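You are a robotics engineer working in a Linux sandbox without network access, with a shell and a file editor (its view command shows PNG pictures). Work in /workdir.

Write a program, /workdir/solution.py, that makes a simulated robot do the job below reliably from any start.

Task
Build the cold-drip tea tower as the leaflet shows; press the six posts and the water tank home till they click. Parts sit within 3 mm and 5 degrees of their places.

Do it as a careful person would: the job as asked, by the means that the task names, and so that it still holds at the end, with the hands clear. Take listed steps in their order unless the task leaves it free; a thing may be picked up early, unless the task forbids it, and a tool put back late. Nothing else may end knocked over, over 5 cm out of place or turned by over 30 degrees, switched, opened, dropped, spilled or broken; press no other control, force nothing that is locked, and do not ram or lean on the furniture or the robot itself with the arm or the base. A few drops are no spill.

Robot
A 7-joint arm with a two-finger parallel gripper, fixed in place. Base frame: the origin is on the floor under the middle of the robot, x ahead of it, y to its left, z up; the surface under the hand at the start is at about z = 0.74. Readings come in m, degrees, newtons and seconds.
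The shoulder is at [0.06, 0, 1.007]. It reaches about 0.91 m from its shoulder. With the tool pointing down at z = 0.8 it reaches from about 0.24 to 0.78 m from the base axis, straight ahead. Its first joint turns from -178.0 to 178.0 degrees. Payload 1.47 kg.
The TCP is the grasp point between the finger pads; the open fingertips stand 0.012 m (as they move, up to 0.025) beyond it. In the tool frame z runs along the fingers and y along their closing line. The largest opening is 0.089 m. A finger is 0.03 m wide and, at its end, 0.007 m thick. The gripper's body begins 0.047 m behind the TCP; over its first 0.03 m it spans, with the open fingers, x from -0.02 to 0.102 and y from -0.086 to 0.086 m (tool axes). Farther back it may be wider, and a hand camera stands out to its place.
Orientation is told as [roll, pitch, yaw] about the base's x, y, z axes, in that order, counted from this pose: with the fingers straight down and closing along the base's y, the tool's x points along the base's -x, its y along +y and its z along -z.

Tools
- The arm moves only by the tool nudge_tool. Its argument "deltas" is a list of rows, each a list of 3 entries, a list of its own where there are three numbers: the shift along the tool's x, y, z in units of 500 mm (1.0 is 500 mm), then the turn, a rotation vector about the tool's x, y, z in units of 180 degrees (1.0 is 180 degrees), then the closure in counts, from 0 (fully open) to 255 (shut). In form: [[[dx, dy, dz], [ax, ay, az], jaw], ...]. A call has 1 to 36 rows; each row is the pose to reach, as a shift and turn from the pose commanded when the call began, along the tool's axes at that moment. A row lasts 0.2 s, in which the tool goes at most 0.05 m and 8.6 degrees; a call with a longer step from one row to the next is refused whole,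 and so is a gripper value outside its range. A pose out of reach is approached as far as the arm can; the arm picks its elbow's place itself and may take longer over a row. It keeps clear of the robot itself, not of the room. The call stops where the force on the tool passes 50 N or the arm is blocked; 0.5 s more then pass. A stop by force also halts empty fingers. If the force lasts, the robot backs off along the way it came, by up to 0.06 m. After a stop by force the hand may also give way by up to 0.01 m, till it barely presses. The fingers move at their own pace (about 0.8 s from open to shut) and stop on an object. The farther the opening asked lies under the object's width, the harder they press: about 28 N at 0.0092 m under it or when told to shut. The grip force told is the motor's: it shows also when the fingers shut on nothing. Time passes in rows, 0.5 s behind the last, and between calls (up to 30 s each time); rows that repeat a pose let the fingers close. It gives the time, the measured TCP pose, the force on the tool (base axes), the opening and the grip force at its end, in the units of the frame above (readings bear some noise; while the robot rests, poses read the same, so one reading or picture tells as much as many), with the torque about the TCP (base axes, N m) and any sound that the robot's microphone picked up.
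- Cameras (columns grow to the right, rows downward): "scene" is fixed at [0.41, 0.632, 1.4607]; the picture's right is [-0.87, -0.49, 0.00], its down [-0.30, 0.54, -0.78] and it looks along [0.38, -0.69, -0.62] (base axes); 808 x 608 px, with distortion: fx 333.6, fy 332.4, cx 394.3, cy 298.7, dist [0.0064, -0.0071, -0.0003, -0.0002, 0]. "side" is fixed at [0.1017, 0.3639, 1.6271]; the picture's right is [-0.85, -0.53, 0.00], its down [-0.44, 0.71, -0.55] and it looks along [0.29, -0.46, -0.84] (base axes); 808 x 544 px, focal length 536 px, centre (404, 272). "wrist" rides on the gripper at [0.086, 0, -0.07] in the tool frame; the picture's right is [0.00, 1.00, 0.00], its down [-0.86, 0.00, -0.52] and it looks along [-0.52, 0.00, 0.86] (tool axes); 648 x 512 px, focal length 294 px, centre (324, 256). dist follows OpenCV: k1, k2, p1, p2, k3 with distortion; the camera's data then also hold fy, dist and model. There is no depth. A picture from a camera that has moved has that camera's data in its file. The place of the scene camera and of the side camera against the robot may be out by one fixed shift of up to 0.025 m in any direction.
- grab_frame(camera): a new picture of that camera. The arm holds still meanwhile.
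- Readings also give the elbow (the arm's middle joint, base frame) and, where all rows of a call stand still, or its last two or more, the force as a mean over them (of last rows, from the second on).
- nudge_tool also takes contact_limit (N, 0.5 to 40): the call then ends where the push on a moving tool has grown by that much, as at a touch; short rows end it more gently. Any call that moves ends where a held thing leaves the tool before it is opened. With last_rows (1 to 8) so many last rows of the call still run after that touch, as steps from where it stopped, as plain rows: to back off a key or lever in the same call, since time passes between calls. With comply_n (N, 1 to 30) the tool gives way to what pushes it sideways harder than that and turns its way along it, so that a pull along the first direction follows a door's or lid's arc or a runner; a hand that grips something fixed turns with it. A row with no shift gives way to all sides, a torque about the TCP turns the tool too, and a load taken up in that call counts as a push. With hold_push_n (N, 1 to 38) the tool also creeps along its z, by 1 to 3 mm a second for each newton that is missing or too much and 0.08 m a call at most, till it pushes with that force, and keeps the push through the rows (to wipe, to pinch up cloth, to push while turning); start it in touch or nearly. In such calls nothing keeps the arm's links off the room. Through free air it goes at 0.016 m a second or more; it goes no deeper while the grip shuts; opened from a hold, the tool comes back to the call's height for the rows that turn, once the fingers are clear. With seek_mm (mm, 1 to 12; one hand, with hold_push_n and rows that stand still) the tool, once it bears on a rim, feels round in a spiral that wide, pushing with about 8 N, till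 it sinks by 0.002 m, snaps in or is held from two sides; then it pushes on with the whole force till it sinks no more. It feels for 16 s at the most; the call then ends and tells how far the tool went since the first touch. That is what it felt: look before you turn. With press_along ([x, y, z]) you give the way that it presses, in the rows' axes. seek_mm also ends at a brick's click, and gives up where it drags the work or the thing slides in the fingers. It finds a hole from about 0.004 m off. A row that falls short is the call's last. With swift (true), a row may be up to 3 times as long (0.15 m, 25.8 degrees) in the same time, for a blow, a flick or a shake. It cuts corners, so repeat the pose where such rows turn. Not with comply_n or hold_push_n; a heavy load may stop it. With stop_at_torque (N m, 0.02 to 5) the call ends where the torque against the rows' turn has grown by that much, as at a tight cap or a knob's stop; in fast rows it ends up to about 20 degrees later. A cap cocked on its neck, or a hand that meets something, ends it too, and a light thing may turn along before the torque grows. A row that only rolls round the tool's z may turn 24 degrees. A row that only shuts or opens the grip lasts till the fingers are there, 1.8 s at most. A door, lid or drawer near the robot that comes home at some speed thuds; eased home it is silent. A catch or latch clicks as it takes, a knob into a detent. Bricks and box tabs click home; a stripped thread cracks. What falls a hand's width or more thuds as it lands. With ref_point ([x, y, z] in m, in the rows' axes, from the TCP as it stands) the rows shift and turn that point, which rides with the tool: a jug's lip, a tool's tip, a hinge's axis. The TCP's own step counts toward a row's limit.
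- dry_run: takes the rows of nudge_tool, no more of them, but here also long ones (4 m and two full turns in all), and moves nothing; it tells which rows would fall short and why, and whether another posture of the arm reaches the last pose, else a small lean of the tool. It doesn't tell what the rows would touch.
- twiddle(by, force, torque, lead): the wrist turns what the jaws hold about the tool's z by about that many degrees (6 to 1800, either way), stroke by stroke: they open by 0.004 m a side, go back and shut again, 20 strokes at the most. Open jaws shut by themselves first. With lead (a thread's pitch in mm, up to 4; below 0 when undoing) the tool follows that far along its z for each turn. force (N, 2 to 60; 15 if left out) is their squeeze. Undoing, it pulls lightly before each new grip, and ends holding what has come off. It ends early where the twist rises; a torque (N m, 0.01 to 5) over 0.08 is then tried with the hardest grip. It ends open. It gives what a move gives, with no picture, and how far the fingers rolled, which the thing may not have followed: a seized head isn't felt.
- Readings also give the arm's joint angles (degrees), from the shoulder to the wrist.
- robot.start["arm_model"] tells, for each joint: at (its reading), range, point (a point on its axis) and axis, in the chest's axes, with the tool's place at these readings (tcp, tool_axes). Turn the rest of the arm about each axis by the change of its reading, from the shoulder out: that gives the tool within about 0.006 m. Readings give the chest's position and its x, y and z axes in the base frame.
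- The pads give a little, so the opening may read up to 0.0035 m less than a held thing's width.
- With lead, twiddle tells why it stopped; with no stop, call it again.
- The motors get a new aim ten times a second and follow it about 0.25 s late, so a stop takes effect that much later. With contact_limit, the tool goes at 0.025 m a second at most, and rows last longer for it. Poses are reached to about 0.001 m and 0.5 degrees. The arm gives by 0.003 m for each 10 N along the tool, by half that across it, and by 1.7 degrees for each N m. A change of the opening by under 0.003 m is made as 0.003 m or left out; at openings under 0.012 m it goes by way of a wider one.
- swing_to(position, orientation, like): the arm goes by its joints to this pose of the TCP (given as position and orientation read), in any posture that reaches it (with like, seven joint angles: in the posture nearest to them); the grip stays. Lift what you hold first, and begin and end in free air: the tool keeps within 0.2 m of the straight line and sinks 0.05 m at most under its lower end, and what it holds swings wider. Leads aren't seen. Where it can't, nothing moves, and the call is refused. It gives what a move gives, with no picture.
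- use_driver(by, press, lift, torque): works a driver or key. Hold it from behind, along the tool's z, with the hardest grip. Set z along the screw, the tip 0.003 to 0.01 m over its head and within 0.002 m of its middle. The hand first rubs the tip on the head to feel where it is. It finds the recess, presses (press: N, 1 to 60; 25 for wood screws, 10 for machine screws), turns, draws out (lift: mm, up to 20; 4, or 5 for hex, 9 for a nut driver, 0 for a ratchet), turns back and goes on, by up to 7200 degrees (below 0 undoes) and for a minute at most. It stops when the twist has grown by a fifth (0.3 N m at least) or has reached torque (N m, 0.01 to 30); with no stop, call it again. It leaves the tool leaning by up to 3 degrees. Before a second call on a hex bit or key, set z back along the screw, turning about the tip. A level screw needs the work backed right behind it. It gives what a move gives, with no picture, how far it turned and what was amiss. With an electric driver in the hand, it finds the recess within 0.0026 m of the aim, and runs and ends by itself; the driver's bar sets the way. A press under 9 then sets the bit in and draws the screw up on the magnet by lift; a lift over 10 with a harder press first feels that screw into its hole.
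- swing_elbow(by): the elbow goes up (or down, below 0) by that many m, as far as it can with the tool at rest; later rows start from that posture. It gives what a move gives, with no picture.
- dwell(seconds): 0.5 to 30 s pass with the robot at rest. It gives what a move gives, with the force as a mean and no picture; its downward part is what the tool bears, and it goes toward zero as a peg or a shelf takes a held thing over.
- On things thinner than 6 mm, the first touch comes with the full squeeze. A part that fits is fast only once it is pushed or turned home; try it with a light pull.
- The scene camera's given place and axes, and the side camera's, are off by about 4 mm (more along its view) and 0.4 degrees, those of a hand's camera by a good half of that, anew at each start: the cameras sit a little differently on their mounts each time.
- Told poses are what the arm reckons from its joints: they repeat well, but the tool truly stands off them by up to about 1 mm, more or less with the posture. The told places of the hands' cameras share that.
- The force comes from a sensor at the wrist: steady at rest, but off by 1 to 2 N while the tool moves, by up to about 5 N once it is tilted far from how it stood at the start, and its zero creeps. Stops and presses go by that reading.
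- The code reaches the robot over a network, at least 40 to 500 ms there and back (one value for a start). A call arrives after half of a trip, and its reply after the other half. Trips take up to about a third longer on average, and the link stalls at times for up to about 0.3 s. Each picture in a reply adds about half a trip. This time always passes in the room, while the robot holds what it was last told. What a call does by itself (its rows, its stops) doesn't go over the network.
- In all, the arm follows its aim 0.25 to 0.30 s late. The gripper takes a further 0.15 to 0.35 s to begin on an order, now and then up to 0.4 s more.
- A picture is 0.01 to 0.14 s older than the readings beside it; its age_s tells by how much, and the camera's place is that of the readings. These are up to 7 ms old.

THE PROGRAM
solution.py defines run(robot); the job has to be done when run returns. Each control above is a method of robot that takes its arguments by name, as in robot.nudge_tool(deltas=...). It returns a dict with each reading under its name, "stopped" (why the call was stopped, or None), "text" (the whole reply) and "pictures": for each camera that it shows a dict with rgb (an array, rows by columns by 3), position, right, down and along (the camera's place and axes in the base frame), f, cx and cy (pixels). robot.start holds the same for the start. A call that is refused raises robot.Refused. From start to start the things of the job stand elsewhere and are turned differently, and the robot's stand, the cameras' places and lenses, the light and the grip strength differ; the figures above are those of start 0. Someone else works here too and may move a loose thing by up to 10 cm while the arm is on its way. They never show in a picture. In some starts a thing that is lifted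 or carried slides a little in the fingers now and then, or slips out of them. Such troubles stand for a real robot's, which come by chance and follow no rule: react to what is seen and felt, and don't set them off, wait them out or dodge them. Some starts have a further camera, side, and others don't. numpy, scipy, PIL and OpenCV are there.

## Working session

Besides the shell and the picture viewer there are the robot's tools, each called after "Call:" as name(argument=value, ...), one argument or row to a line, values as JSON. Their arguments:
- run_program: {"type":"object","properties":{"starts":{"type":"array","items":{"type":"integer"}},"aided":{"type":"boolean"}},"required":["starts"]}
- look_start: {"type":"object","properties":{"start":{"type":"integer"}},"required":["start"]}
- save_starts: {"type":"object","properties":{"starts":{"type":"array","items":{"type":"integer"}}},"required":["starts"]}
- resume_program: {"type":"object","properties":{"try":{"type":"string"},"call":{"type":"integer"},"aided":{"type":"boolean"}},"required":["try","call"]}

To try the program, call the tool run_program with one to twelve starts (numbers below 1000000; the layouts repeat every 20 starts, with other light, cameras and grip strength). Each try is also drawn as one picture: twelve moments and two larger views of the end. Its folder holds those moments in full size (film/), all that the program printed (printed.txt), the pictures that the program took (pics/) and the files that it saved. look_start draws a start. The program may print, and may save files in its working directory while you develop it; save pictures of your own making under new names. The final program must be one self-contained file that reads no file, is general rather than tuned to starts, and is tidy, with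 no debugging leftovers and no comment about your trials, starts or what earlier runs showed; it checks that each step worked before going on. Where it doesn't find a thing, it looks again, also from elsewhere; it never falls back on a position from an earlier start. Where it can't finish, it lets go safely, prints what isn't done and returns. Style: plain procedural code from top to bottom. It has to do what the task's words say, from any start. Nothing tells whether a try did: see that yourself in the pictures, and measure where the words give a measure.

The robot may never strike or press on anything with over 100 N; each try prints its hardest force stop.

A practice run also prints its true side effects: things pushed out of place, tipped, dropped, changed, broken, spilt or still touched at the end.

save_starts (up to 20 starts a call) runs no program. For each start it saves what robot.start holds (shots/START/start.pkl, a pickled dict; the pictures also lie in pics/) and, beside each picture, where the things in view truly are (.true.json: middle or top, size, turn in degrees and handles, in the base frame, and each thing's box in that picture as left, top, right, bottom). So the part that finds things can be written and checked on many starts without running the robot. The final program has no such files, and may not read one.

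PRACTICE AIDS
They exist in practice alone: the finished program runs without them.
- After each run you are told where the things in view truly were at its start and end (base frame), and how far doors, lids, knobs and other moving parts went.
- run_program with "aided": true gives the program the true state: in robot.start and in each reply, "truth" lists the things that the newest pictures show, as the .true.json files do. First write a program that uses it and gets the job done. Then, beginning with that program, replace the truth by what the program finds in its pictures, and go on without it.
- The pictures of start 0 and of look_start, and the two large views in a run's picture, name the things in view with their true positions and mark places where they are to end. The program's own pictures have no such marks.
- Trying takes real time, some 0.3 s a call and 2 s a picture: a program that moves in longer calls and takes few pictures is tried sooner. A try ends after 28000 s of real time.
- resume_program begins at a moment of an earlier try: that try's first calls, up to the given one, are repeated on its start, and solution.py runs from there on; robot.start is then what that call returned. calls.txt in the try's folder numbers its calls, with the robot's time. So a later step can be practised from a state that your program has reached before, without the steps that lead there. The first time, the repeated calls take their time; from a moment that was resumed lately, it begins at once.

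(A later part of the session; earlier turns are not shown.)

```bash
cd /workdir; grep -n "== dish" runs/020_start93/log.txt; awk '/== dish/{f=1} f' runs/020_start93/log.txt | cut -c1-230 | head -150
```

```text
132: 783 == dish (call 462)
140: 805 == dish (call 483)
143: 812 == dish (call 489)
 783 == dish (call 462)
 788 inspect dish 0.84->0.78 moved 0.6 tilt 0 [678. 133. 747.] [82, 83] ERR [-0.8 -0.8 -0.2] tilt 0/0
 791 plan dish cost 2.2 tilt 0 open 76 [12. 45.  0. 85. -0. 50. 12.] 
 798   approach [20  6  0] False off [ 0.1 -0.1 -0. ] 0.2 F [0.0, -0.1, 0.5]
 802  took: v84 fit 0.82/0.83 shift [ 0.3  0.1 -0.1] w 53.0
 803    #481 nudge_tool stop: stopped in row 4: the held thing left the tool; the commanded pose is now the measured one | heard None F [0.1, 0.2, 0.1] w 0.0394 at [685. 135. 879.] [12. 38.  0. 78. -0. 65. 12.]
 803 SLIP dish at [685.3 134.6 856.5] low 109 from [678.5 133.3 739.3] foot [471.  449.6]
 805 PRINT Trying again: the dish slipped out of the fingers.
 805 == dish (call 483)
 808    TRUTH moved drip dish [679. 134. 748.] [688. 155. 748.]
 812 inspect dish 0.00->0.77 moved 22.3 tilt 0 [687. 154. 747.] [85, 86] ERR [-1.1 -1.  -0.4] tilt 0/0
 812 == dish (call 489)
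 818 inspect dish 0.77->0.78 moved 0.2 tilt 0 [687. 154. 748.] [87, 88] ERR [-1.2 -1.1 -0.2] tilt 0/0
 821 plan dish cost 2.5 tilt 0 open 76 [ 14.  47.  -0.  80.   0.  52. -16.] 
 828   approach [20  6  0] False off [ 0.3  0.1 -0.6] 0.4 F [-0.2, -0.3, 0.2]
 834  took: v89 fit 0.80/0.83 shift [-0.1  0.3  0.1] w 54.1
 840   swung [41. 28. 10. 75. -5. 77. 14.] [48. 28.  0. 75. -0. 77. 11.]
 842  grip v90 fits [6.9 6.9 5.5 5.7 3.8] change [ 0.2 -0.4  0.5] [-0. -0.  0.] ERR [-0.8 -0.5 -1.2] tilt 0/1
 842  tower v90 True fits 0.66 0.71 change [-0.5 -0. ] -0.07 ERR [-2.5  0.5 -0.3] tilt 0/0
 844   approach [14.3] False off [ 0.2  0.2 14.1] 0.3 F [0.0, -0.2, -0.4]
 849  grip v91 fits [7.2 7.2 5.7 5.6 5.8] change [ 0.1 -0.1  0. ] [-0. -0.  0.] ERR [-1.6 -0.4 -1.1] tilt 0/0
 849  tower v91 True fits 0.63 0.67 change [-0.2 -0. ] 0.04 ERR [-2.6  0.5 -0.3] tilt 0/0
 860    #531 nudge_tool stop: stopped in row 4: the force on the tool changed by as much as was asked; the commanded pose now lies on the ro | heard None F [-0.1, 0.1, 1.2] w 0.0541 at [470. 448. 958.] 
 860   approach [ 8.3  5.3  2.6 -2.  -7. ] True off [ 0.1 -0.8 -1.4] 0.2 F [-0.1, 0.1, 1.2]
 864  tower v92 True fits 0.71 0.72 change [ 0.1 -0. ] 0.04 ERR [-2.6  0.5 -0.3] tilt 0/0
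 865  seat True True fits 0.78 0.79 [ 0.8  0.5 -0.5 -0.1 -0.1 -0. ] ERR [-0.8 -0.4 -0.7] tilt 0/0
 865 == thin post (call 535)
 871 plan thin post cost 3.2 tilt 15 open 37 [ 83.  13.  -0. 122. -11.  57. -30.] 
 881 inspect thin post 0.60->0.60 moved 0.3 tilt 0 [144. 427. 800.] [93, 94] ERR [-0.3 -0.5  0.6] tilt 0/0
 884 plan thin post cost 3.2 tilt 15 open 37 [ 83.  13.  -0. 122. -11.  57. -30.] 
 893   approach [20  6  0] False off [-1.2 -0.  -0.6] 0.1 F [0.3, -0.1, 0.3]
 898  took: v95 fit 0.73/0.74 shift [-0.  -0.2 -0.1] w 15.0
 906   swung [ 76.  18. -12. 101.   6.  66.  37.] [ 64.  17.   1. 100.   2.  66.  40.]
 910   swung [ 56.  26. -12.  81.  20.  69. 107.] [ 46.  26.   0.  81.  15.  68. 110.]
 912  grip v96 fits [7.3 7.3 7.9 7.2 4.8] change [ 0.  -0.2  0.3] [-0.1 -0.   0. ] ERR [ 0.1 -0.5  0.4] tilt 0/0
 912  tower v96 True fits 0.55 0.81 change [ 1.2 -0.4] -0.17 ERR [-1.3  0.  -0.3] tilt 0/0
 914   approach [17.6] False off [-0.3 -0.2 17.8] 0.4 F [0.5, -0.6, -0.3]
 919  grip v97 fits [6.8 6.8 7.6 7.4 4.5] change [-0. -0.  0.] [ 0. -0. -0.] ERR [-0.6 -0.4  0.3] tilt 0/0
 919  tower v97 True fits 0.54 0.81 change [0.1 0.2] -0.02 ERR [-1.2  0.2 -0.3] tilt 0/0
 932    #576 nudge_tool stop: stopped in row 5: the force on the tool changed by as much as was asked; the commanded pose now lies on the ro | heard None F [0.8, -1.0, 1.0] w 0.015 at [456. 489. 954.] 
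 932   approach [11.6  8.6  4.3 -2.  -7. ] True off [ 0.4 -0.1  0.3] 0.3 F [0.8, -1.0, 1.0]
 935    #577 nudge_tool stop: None | heard snap F [-3.4, -5.3, 18.9] w 0.015 at [456. 490. 953.] [ 47.  27.  -0.  86.  16.  61. 108.]
 935   push 19.5 {} moved [ 0.2  1.  -1.2] F [-3.4, -5.3, 18.9] 
 938   push 2 {} moved [-0.4 -0.2 -0.1] F [1.2, 0.3, 2.5] 
 943  tower v98 True fits 0.61 0.83 change [-0.1  0.2] 0.09 ERR [-1.3  0.4 -0.3] tilt 0/0
 943  seat True True fits 0.68 0.66 [ 0.3  0.  -1.1  0.2  0.2 -0. ] ERR [-0.1 -0.2 -0.5] tilt 0/0
 943 == thin post (call 582)
 947 plan thin post cost 3.2 tilt 15 open 37 [ 90.  16.  -0. 118. -13.  57. -37.] 
 955 inspect thin post 0.52->0.59 moved 0.3 tilt 0 [102. 458. 800.] [99, 100] ERR [-0.3  0.2  0.5] tilt 0/0
 959 plan thin post cost 3.2 tilt 15 open 37 [ 90.  16.  -0. 118. -13.  57. -38.] 
 966   approach [20  6  0] False off [ 0.6 -0.3  0.4] 0.3 F [0.1, 0.0, 0.4]
 972  took: v101 fit 0.72/0.78 shift [ 0.2 -0.1 -0.1] w 15.0
 976   swung [ 76.  24.  -9.  90.  -3.  80. -24.] [ 67.  23.   1.  90.  -7.  80. -21.]
 978   carried, off [ 5.  0. -8.  0.  4. -0. -2.]
 979  grip v102 fits [6.6 6.8 6.6 6.  5.6] change [ 0.1 -0.3  0.6] [-0.1 -0.   0. ] ERR [-0.6 -1.  -0.1] tilt 0/1
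 979  tower v102 True fits 0.56 0.75 change [ 0.  -0.1] 0.05 ERR [-1.3  0.3 -0.3] tilt 0/0
 981   approach [17.6] False off [ 0.2  0.2 18.1] 0.3 F [0.1, -0.6, 0.1]
 985  grip v103 fits [6.6 6.6 6.5 6.2 6.3] change [-0. -0.  0.] [-0.  0.  0.] ERR [-1.2 -1.1 -0.3] tilt 0/0
 985  tower v103 True fits 0.54 0.73 change [-0.  0.] 0.05 ERR [-1.3  0.3 -0.3] tilt 0/0
 994    #620 nudge_tool stop: stopped in row 5: the force on the tool changed by as much as was asked; the commanded pose now lies on the ro | heard None F [-0.2, 0.0, 0.8] w 0.015 at [445. 415. 954.] 
 994   approach [11.6  8.6  4.3 -2.  -7. ] True off [-0.3 -0.1  0.4] 0.2 F [-0.2, 0.0, 0.8]
 998    #621 nudge_tool stop: None | heard snap F [-4.0, -3.8, 20.3] w 0.015 at [445. 416. 953.] [53. 34. -8. 71.  3. 90. -6.]
 998   push 19.5 {} moved [ 0.5  0.6 -1.2] F [-4.0, -3.8, 20.3] 
1001   push 2 {} moved [-0.2 -0.2  0. ] F [1.2, 1.6, 2.5] 
1004  tower v104 True fits 0.57 0.70 change [-0.2 -0.1] -0.11 ERR [-1.5  0.2 -0.3] tilt 0/0
1005  seat True True fits 0.56 0.40 [ 0.1 -0.  -0.6  0.1 -0.  -0. ] ERR [-0.4 -0.7  0.1] tilt 0/0
1005 == thin post (call 626)
1012 inspect thin post 0.52->0.58 moved 0.4 tilt 0 [ 60. 489. 800.] [105, 106] ERR [ 0.1 -0.2  0.3] tilt 0/0
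1015 plan thin post cost 3.2 tilt 15 open 37 [ 90.  24.  -0. 105.   0.  65.  -0.] 
1025   approach [20  6  0] False off [-0.5 -0.2 -0.3] 0.0 F [-0.1, 0.1, 0.3]
1030  took: v107 fit 0.74/0.71 shift [-0.7 -0.2 -0.1] w 15.0
1042  grip v108 fits [6.9 6.9 7.2 6.3 6.9] change [ 0.1 -0.3  0.5] [-0. -0.  0.] ERR [ 0.1 -0.7 -0.6] tilt 0/0
1042  tower v108 True fits 0.54 0.73 change [-0.2 -0.3] -0.05 ERR [-1.7 -0.1 -0.3] tilt 0/0
1044   approach [17.6] False off [-0.4 -0.4 17.4] 0.4 F [0.1, 0.0, 0.2]
1048  grip v109 fits [7.2 7.2 5.6 4.9 4.3] change [-0. -0.  0.] [-0.  0.  0.] ERR [ 1.  -1.1 -0.5] tilt 0/1
1049  tower v109 True fits 0.53 0.73 change [0.1 0.1] 0.01 ERR [-1.6  0.  -0.3] tilt 0/0
1054    #663 nudge_tool stop: stopped in row 3: the force on the tool changed by as much as was asked; the commanded pose now lies on the ro | heard None F [0.7, 0.3, -0.3] w 0.015 at [515. 443. 962.] 
1054   approach [11.6  8.6  4.3 -2.  -7. ] True off [ 0.5 -0.   8.1] 0.4 F [0.7, 0.3, -0.3]
1087   push 10 {'seek_mm': 6} moved [-2.2 -9.8 -9.8] F [6.6, 6.3, 6.8] []
1092   push 19.5 {} moved [-0.2  0.5 -0.2] F [3.4, 3.6, 19.2] 
1097    #666 nudge_tool stop: None | heard snap F [5.2, 6.2, 17.6] w 0.015 at [512. 435. 936.] [  46.   25.    2.   93.  -17.   54. -113.]
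1097   push 30 {} moved [ -0.3   1.2 -15.9] F [5.2, 6.2, 17.6] 
1101   push 2 {} moved [ 0.7 -5.1  0.1] F [7.1, 3.0, 2.5] 
1113    TRUTH moved tower foot [473. 449. 751.] [477. 443. 751.]
1113    TRUTH moved small carafe [473. 449. 794.] [478. 442. 794.]
1113  tower v110 False fits 0.73 0.22 change [0. 0.] 0.00 ERR [-5.6  6.  -0.3] tilt 0/0
1113  seat False False fits 0.15 0.30 [ 1.8 -0.2 -1.4  6.7  4.   0.3] ERR [ 0.4  4.8 -1.2] tilt 8/0
1113 == small shelf (call 671)
1123    TRUTH moved tower foot [477. 443. 751.] [588. 406. 751.]
1123    TRUTH moved small carafe [478. 442. 794.] [587. 406. 794.]
1123    TRUTH moved drip dish [468. 441. 946.] [686. 486. 764.]
1125 inspect small shelf 0.67->0.69 moved 0.9 tilt 0 [470. 149. 747.] [111, 112] ERR [ 2.7 19.1  0.2] tilt 0/0
1126 plan small shelf cost 1.4 tilt 0 open 50 [ 17.  20.   0. 128.  -0.  32.  29.] 
1132   approach [20  6  0] False off [ 0.3 -1.1  0.5] 0.3 F [0.1, -0.3, -0.1]
1137  took: v113 fit 0.87/0.88 shift [0.3 0.2 0. ] w 27.9
1141   carried, off [-6. -0.  7.  0. -2. -0.  1.]
1145   swung [38. 35. 11. 58. -6. 87. 56.] [44. 35.  0. 58. -0. 87. 53.]
1147  grip v114 fits [8.4 8.4 7.8 7.7 6.8] change [ 0.4 -0.4  0.6] [-0.   0.1  0.1] ERR [18.4  7.3 -0.2] tilt 0/0
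1147  tower v114 False fits 0.32 0.06 change [0. 0.] 0.00 ERR [-116.6   43.    -0.3] tilt 0/0
1154   swung [ 85.  32. -10.  65. -38.  96. 106.] [ 79.  33.  -1.  64. -42.  98. 108.]
1174   swung [34. 20. 19. 90. 32. 42. 36.] [48. 19.  1. 89. 39. 44. 32.]
1177   swung [49. 19.  1. 89. 40. 44. 32.] [ 68.   4.   1. 119.  65.  -2. -10.]
1177    REFUSED swing_to it found no way there; nothing moved [ 64.   4.   5. 119.  65.  -2.  -9.] [ 87. -11.   1. 148.  91. -47. -52.] [ 300.  350. 1020.]
1178   swung [ 64.   4.   5. 119.  65.  -2.  -9.] [ 75.  -4.   3. 133.  78. -25. -31.]
1180   swung [ 66.  -4.  12. 133.  78. -24. -30.] [ 87. -11.   1. 148.  91. -47. -52.]
1180   swung [ 64.   4.   5. 119.  65.  -2.  -9.] [ 87. -11.   1. 148.  91. -47. -52.]
1188  find_tower [-67.4 -93.4  -0.1  -0.    0.  -70. ]
1193    REFUSED swing_to it found no way there; nothing moved [ 81. -11.   7. 148.  92. -46. -52.] [ 67.   6.   3. 114.  61.  -1.   3.] [ 340.  590. 1090.]
1194   swung [ 81. -11.   7. 148.  92. -46. -52.] [ 74.  -2.   5. 131.  77. -24. -25.]
1195   swung [ 76.  -2.   3. 130.  79. -24. -27.] [ 67.   6.   3. 114.  61.  -1.   3.]
1195   swung [ 81. -11.   7. 148.  92. -46. -52.] [ 67.   6.   3. 114.  61.  -1.   3.]
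1195   carried, off [ 6. -0. -7. -0.  2.  1. -1.]
1197   swung [ 74.   6.  -4. 114.  63.  -0.   2.] [52. 24.  1. 81. 31. 45. 58.]
1201   swung [ 43.  44. -18.  45.  12.  93. 109.] [ 36.  42.  -1.  47.   1.  91. 114.]
1203  grip v118 fits [8.2 8.2 7.4 6.6 5. ] change [0.1 0.1 0.2] [-0.  -0.1  0. ] ERR [ 13.6 -15.8  -1.1] tilt 0/0
1204  tower v118 False fits 0.39 0.23 change [0. 0.] 0.00 ERR [-5.2 14.  -0.4] tilt 0/0
1209   carried, off [-6.  0.  7. -0.  0.  0.  0.]
1211   carried, off [-6.  0.  6.  0. -1.  1.  1.]
1219   carried, off [ 4.  0. -5. -0.  2.  0. -1.]
1221   carried, off [ 4. -0. -5. -0.  2.  0. -1.]
1238  find_tower [  -6.   -13.5    0.2    0.     0.  -120.5]
1253  grip v122 fits [8.4 8.4 7.1 6.  5.8] change [-0.1 -0.   0.2] [-0.  0.  0.] ERR [ 13.2 -14.8  -1.4] tilt 0/0
1253  tower v122 True fits 0.37 0.33 change [-0.3 -1. ] 2.60 ERR [-1.1 -1.1 -0.3] tilt 0/0
1255   approach [20.2] False off [-0.4 -0.3 20.7] 0.2 F [0.4, -0.2, -0.1]
1260  grip v123 fits [8.5 8.5 7.3 5.9 4.9] change [-0.  0. -0.] [-0.  -0.1  0. ] ERR [ 13.  -14.6  -1. ] tilt 0/0
1260  tower v123 False fits 0.32 0.33 change [0. 0.] 0.00 ERR [-1.1 -1.1 -0.3] tilt 0/0
1287   swung [ 31.   9.  10. 103. -12.  61.   5.] [ 43.   9.  -3. 103.  -9.  60.   4.]
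1287   carried, off [-5. -0.  5.  0. -1.  0.  1.]
1294   swung [  44.   -1.   16.  120.  -34.   49. -100.] [  60.   -1.   -1.  121.  -35.   49. -100.]
1294   carried, off [-16.  -0.  16.  -0.   0.  -0.  -0.]
1300  find_tower [ -1.2  -0.4   0.6   0.   -0.  120.2]
1300 PRINT Trying again: the small shelf does not go in.
1309  grip v127 fits [9.  9.  4.  4.4 4.1] change [-0.  -0.1  0.1] [ 0.  0. -0.] ERR [-15.9  12.5  -0.6] tilt 0/0
1311   approach [22] False off [ 0.1  0.2 22.1] 0.2 F [0.2, -0.3, -0.1]
1317    #788 nudge_tool stop: stopped in row 4: the force on the tool changed by as much as was asked; the commanded pose now lies on the ro | heard None F [0.1, -0.4, 0.5] w 0.0279 at [458. 191. 768.] 
1317   approach [  8   2  -4 -10] True off [ 0.8  0.2 -0.6] 0.0 F [0.1, -0.4, 0.5]
1319 == small shelf (call 790)
1321    TRUTH moved small oak shelf [482. 148. 793.] [483. 148. 747.]
1324 inspect small shelf 0.69->0.68 moved 1.1 tilt 0 [471. 150. 747.] [128, 129] ERR [-16.   13.    0.2] tilt 0/0
1324 plan small shelf cost 2.4 tilt 0 open 50 [ 17.  20.   0. 127.  -0.  32.  29.] 
1331   approach [20  6  0] False off [ 0.3 -0.1  0.1] 0.5 F [0.4, -0.4, 0.2]
1337  took: v130 fit 0.89/0.86 shift [0.1 0.  0. ] w 27.9
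1347  grip v131 fits [8.6 8.6 8.  4.6 4.4] change [ 0.2 -0.2  0.4] [-0.  -0.1 -0. ] ERR [-0.4  0.5 -1. ] tilt 0/0
1347  tower v131 True fits 0.35 0.37 change [-0.1 -0.4] 0.75 ERR [-1.8 -0.5 -0.3] tilt 0/0
1349   approach [20.2] False off [ 0.2 -0.2 20.7] 0.2 F [0.1, -0.4, 0.1]
1351  grip v132 fits [8.7 8.7 7.6 6.4 5.9] change [-0. -0.  0.] [-0.  -0.1 -0. ] ERR [-0.5  0.1 -0.5] tilt 0/0
1352  tower v132 False fits 0.45 0.33 change [0. 0.] -0.00 ERR [-1.8 -0.5 -0.3] tilt 0/0
1357   carried, off [ 2.  0. -5. -0.  4. -1. -1.]
1359   carried, off [ 2. -0. -5.  1.  4. -1. -1.]
1378   swung [ 32.   8.  10. 103. -11.  60.   5.] [ 44.   9.  -3. 103.  -9.  60.   4.]
```

```bash
cd /workdir; for s in 91 70 72; do echo "--- $s"; grep -B6 -A14 -E "SLIP|met something" runs/020_start$s/log.txt | cut -c1-210; done
```

```text
--- 91
 807  seat True True fits 0.83 0.83 [-0.4 -0.4 -0.9 -0.  -0.5  0. ] ERR [ 0.5  0.7 -0.8] tilt 0/0
 807 == dish (call 443)
 814 inspect dish 0.79->0.82 moved 0.6 tilt 0 [ 262. -444.  748.] [79, 80] ERR [ 0.3  0.4 -0.1] tilt 0/0
 817 plan dish cost 2.2 tilt 0 open 76 [-65.  22.   0. 125.   0.  34.   9.] 
 825   approach [20  6  0] False off [0.2 0.3 0. ] 0.6 F [0.2, 0.7, 0.0]
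 830    #465 nudge_tool stop: stopped in row 3: the held thing left the tool; the commanded pose is now the measured one | heard None F [0.1, 0.7, -0.1] w 0.0405 at [ 262. -444.  811.] [-64.  16.  -1. 124.   0.
 830 SLIP dish at [ 261.5 -443.7  787.9] low 40 from [ 262.1 -443.6  739.4] foot [522.8   4.4]
 832 PRINT Trying again: the dish slipped out of the fingers.
 832 == dish (call 467)
 839 inspect dish 0.00->0.83 moved 5.7 tilt 0 [ 268. -442.  748.] [82, 83] ERR [0.7 0.7 0.1] tilt 0/0
 839 == dish (call 474)
 844 inspect dish 0.83->0.84 moved 0.3 tilt 0 [ 268. -442.  748.] [84, 85] ERR [ 0.6  0.9 -0.2] tilt 0/0
 848 plan dish cost 2.3 tilt 0 open 76 [-65.  22.   0. 124.   0.  34.  10.] 
 857   approach [20  6  0] False off [-0.2  0.1  0.3] 0.2 F [0.5, 1.0, 0.2]
 863  took: v86 fit 0.78/0.88 shift [ 0.1  0.2 -0.1] w 53.7
 870   swung [-44.   0.  12. 113.  -0.  66.  10.] [-32.   0.  -0. 113.   0.  67.   9.]
 870   carried, off [-12.  -0.  12.   0.  -0.  -0.   0.]
 875   swung [-26.  -2.  26. 114.   1.  68.   8.] [  1.  -2.   0. 115.   0.  68.   9.]
 877  grip v87 fits [6.1 6.1 5.8 5.8 5.9] change [0.1 0.1 0.6] [-0. -0.  0.] ERR [-1.2  0.8 -1.1] tilt 0/0
 877  tower v87 True fits 0.72 0.75 change [1.1 0.1] -0.05 ERR [ 1.9  1.5 -0.3] tilt 0/0
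 880   approach [14.3] False off [-0.1 -0.  14. ] 0.3 F [0.2, 0.3, -0.3]
--
1399 == lid (call 823)
1411 inspect lid 0.73->0.76 moved 0.2 tilt 0 [364.  95. 748.] [127, 128] ERR [0.3 0.8 0.1] tilt 0/0
1414 plan lid cost 1.7 tilt 0 open 40 [ 17.  -5.   0. 160.   0.  25.   2.] 
1425   approach [20  6  0] False off [ 0.1 -0.2  0.3] 0.6 F [0.5, -0.1, -0.2]
1429  took: v129 fit 0.84/0.85 shift [-0.3  0.  -0.1] w 11.2
1430    #849 nudge_tool stop: stopped in row 1: the held thing left the tool; the commanded pose is now the measured one | heard None F [0.6, -0.3, -0.1] w 0.0044 at [364.  95. 820.] [ 17. -14.   1. 159.   0.  
1430 SLIP lid at [363.8  94.8 788.8] low 41 from [364.1  94.8 739.5] foot [526.2   6.6]
1432 PRINT Trying again: the lid slipped out of the fingers.
1432 == lid (call 851)
1434    TRUTH moved tank lid [364.  94. 753.] [365. 106. 753.]
1440 inspect lid 0.00->0.76 moved 12.2 tilt 0 [365. 107. 748.] [130, 131] ERR [0.2 1.  0.2] tilt 0/0
1440 == lid (call 859)
1449 inspect lid 0.76->0.76 moved 0.1 tilt 0 [365. 107. 748.] [132, 133] ERR [0.2 0.8 0.2] tilt 0/0
1451 plan lid cost 2.3 tilt 0 open 40 [ 19.  -4.   0. 159.   0.  25.  19.] 
1459   approach [20  6  0] False off [-0.3 -0.2 -0.1] 0.4 F [0.3, 0.0, 0.3]
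1465  took: v134 fit 0.87/0.85 shift [-0.1 -0.  -0.1] w 17.7
1471   swung [ 14.  -2. -12.  93.  -1.  88.  -8.] [ 1. -1. -0. 93.  0. 88. -9.]
1471   carried, off [ 13.  -0. -12.   0.  -0.  -0.  -0.]
1473  grip v135 fits [8.1 8.1 6.3 5.3 6.2] change [ 0.1 -0.  -0.6] [ 0. -0.  0.] ERR [ 1.2  1.3 -0.1] tilt 0/0
1473  tower v135 True fits 0.61 0.61 change [0.2 0.8] 0.06 ERR [ 1.3  2.4 -0.3] tilt 0/0
1476   approach [14.1] False off [ 0.6  0.3 13.7] 0.5 F [0.4, -0.1, -0.1]
--- 70
 423 == carafe (call 142)
 431 inspect carafe 0.38->0.40 moved 0.3 tilt 0 [175. 379. 772.] [43, 44] ERR [ 0.7 -0.8 -0.5] tilt 0/0
 433 plan carafe cost 1.0 tilt 0 open 75 [ 73.   6.  -0. 144.  -0.  30.  94.] 
 442   approach [20  6  0] False off [0.4 0.3 0.7] 0.4 F [0.1, 0.3, 0.4]
 448  took: v45 fit 0.50/0.49 shift [-0.4  0.3 -0.2] w 52.1
 451    #165 nudge_tool stop: stopped in row 1: the held thing left the tool; the commanded pose is now the measured one | heard None F [0.2, 0.2, 0.1] w 0.0393 at [179. 382. 889.] [ 70.  -7.   2. 138.   0.  49
 451 SLIP carafe at [179.  381.9 872.2] low 100 from [174.4 379.6 739.3] foot [403.7 439.6]
 453 PRINT Trying again: the carafe slipped out of the fingers.
 453 == carafe (call 167)
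 455    TRUTH moved small carafe [174. 380. 779.] [240. 381. 766.]
 459 inspect carafe 0.00->0.50 moved 61.3 tilt 89 [235. 379. 765.] [46, 47] ERR [ 2.1 -1.6 -0.7] tilt 89/90
 459 == carafe (call 173)
 468 inspect carafe 0.50->0.47 moved 1.3 tilt 90 [235. 380. 766.] [48, 49] ERR [ 1.3 -1.1  0. ] tilt 90/90
 469 plan carafe cost 5.0 tilt 45 open 75 [  47.   32.    1.  111.   33.   73. -152.] 
 478   approach [20  6  0] False off [-0.2  0.3  0.8] 0.3 F [0.3, 0.4, 0.3]
 484  took: v50 fit 0.37/0.42 shift [ 0.1 -0.1 -0.1] w 51.7
 494   swung [ 79.  40. -15.  82. -29.  84. -53.] [ 69.  39.  -1.  81. -37.  87. -49.]
 498  grip v51 fits [4.4 4.6 4.4 2.7 2.4] change [-0.3 -0.1  0.9] [ 0. -0. -0.] ERR [ 1.9 -2.   0.6] tilt 0/0
 498  tower v51 True fits 0.82 0.82 change [-0.2  0.1] 0.09 ERR [ 0.5 -1.4 -0.5] tilt 0/0
 501   approach [14] False off [ 0.7  0.6 13.9] 0.2 F [0.0, 0.3, -0.8]
 507  grip v52 fits [4.6 4.5 4.2 3.8 3.1] change [ 0.3  0.  -0. ] [-0.  -0.2  0. ] ERR [ 2.3 -1.7 -0.1] tilt 0/0
--- 72
 650  seat True True fits 0.81 0.80 [ 0.5 -0.5 -0.9  0.1  0.5 -0. ] ERR [ 0.1  2.1 -0.6] tilt 1/0
 650 == large shelf (call 307)
 657 inspect large shelf 0.68->0.69 moved 0.7 tilt 0 [539. 196. 747.] [61, 62] ERR [30.2  0.5 -0.3] tilt 0/0
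 657 plan large shelf cost 1.9 tilt 0 open 50 [ 23.  34.  -0. 105.   0.  41.  -7.] 
 665    #322 nudge_tool stop: stopped in row 6: the force on the tool changed by as much as was asked; the commanded pose now lies on the ro | heard None F [-0.1, 0.3, 1.2] w 0.0505 at [582. 220. 777.] 
 665   approach [20  6  0] True off [ 0.2 -0.4 10.2] 0.3 F [-0.1, 0.3, 1.2]
 667 PRINT Trying again: the hand met something on its way to the large shelf.
 667 == large shelf (call 324)
 670    TRUTH moved large oak shelf [524. 204. 747.] [557. 258. 747.]
 675 inspect large shelf 0.69->0.69 moved 65.4 tilt 180 [573. 252. 747.] [64, 65] ERR [ 0.   0.7 -0.2] tilt 180/0
 687 plan large shelf cost 26.0 tilt 120 open 50 [ 60.  57.  -1. 101.  97. -59. -26.] ('REST', array([479.1, 266.6, 779.6]), np.float64(55.00000008023789))
 699   approach [20  6  0] False off [ 0.2  0.2 -0.8] 0.5 F [-0.5, -0.3, -0.2]
 705  took: v66 fit 0.91/0.91 shift [0.5 0.1 0.2] w 28.1
 711   swung [ 56.  31.   3. 100. 108. -66. -55.] [ 40.  29.  -0. 100.  91. -11. -21.]
 711   carried, off [-0.  0.  0. -2.  8. -0. -8.]
 711    REFUSED swing_to it found no way there; nothing moved [ 39.  29.   0.  97.  99. -11. -29.] [20. 26.  1. 99. 72. 43. 14.] [650. 340. 940.]
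 713   swung [ 39.  29.   0.  97.  99. -11. -29.] [30. 28.  0. 98. 86. 16. -8.]
 714   swung [28. 28.  2. 98. 85. 15. -8.] [20. 26.  1. 99. 72. 43. 14.]
 714   swung [ 39.  29.   0.  97.  99. -11. -29.] [20. 26.  1. 99. 72. 43. 14.]
 718   carried, off [ 5.  0. -6. -0.  2.  2. -1.]
 720   carried, off [ 4.  0. -5. -0.  2.  2. -1.]
```

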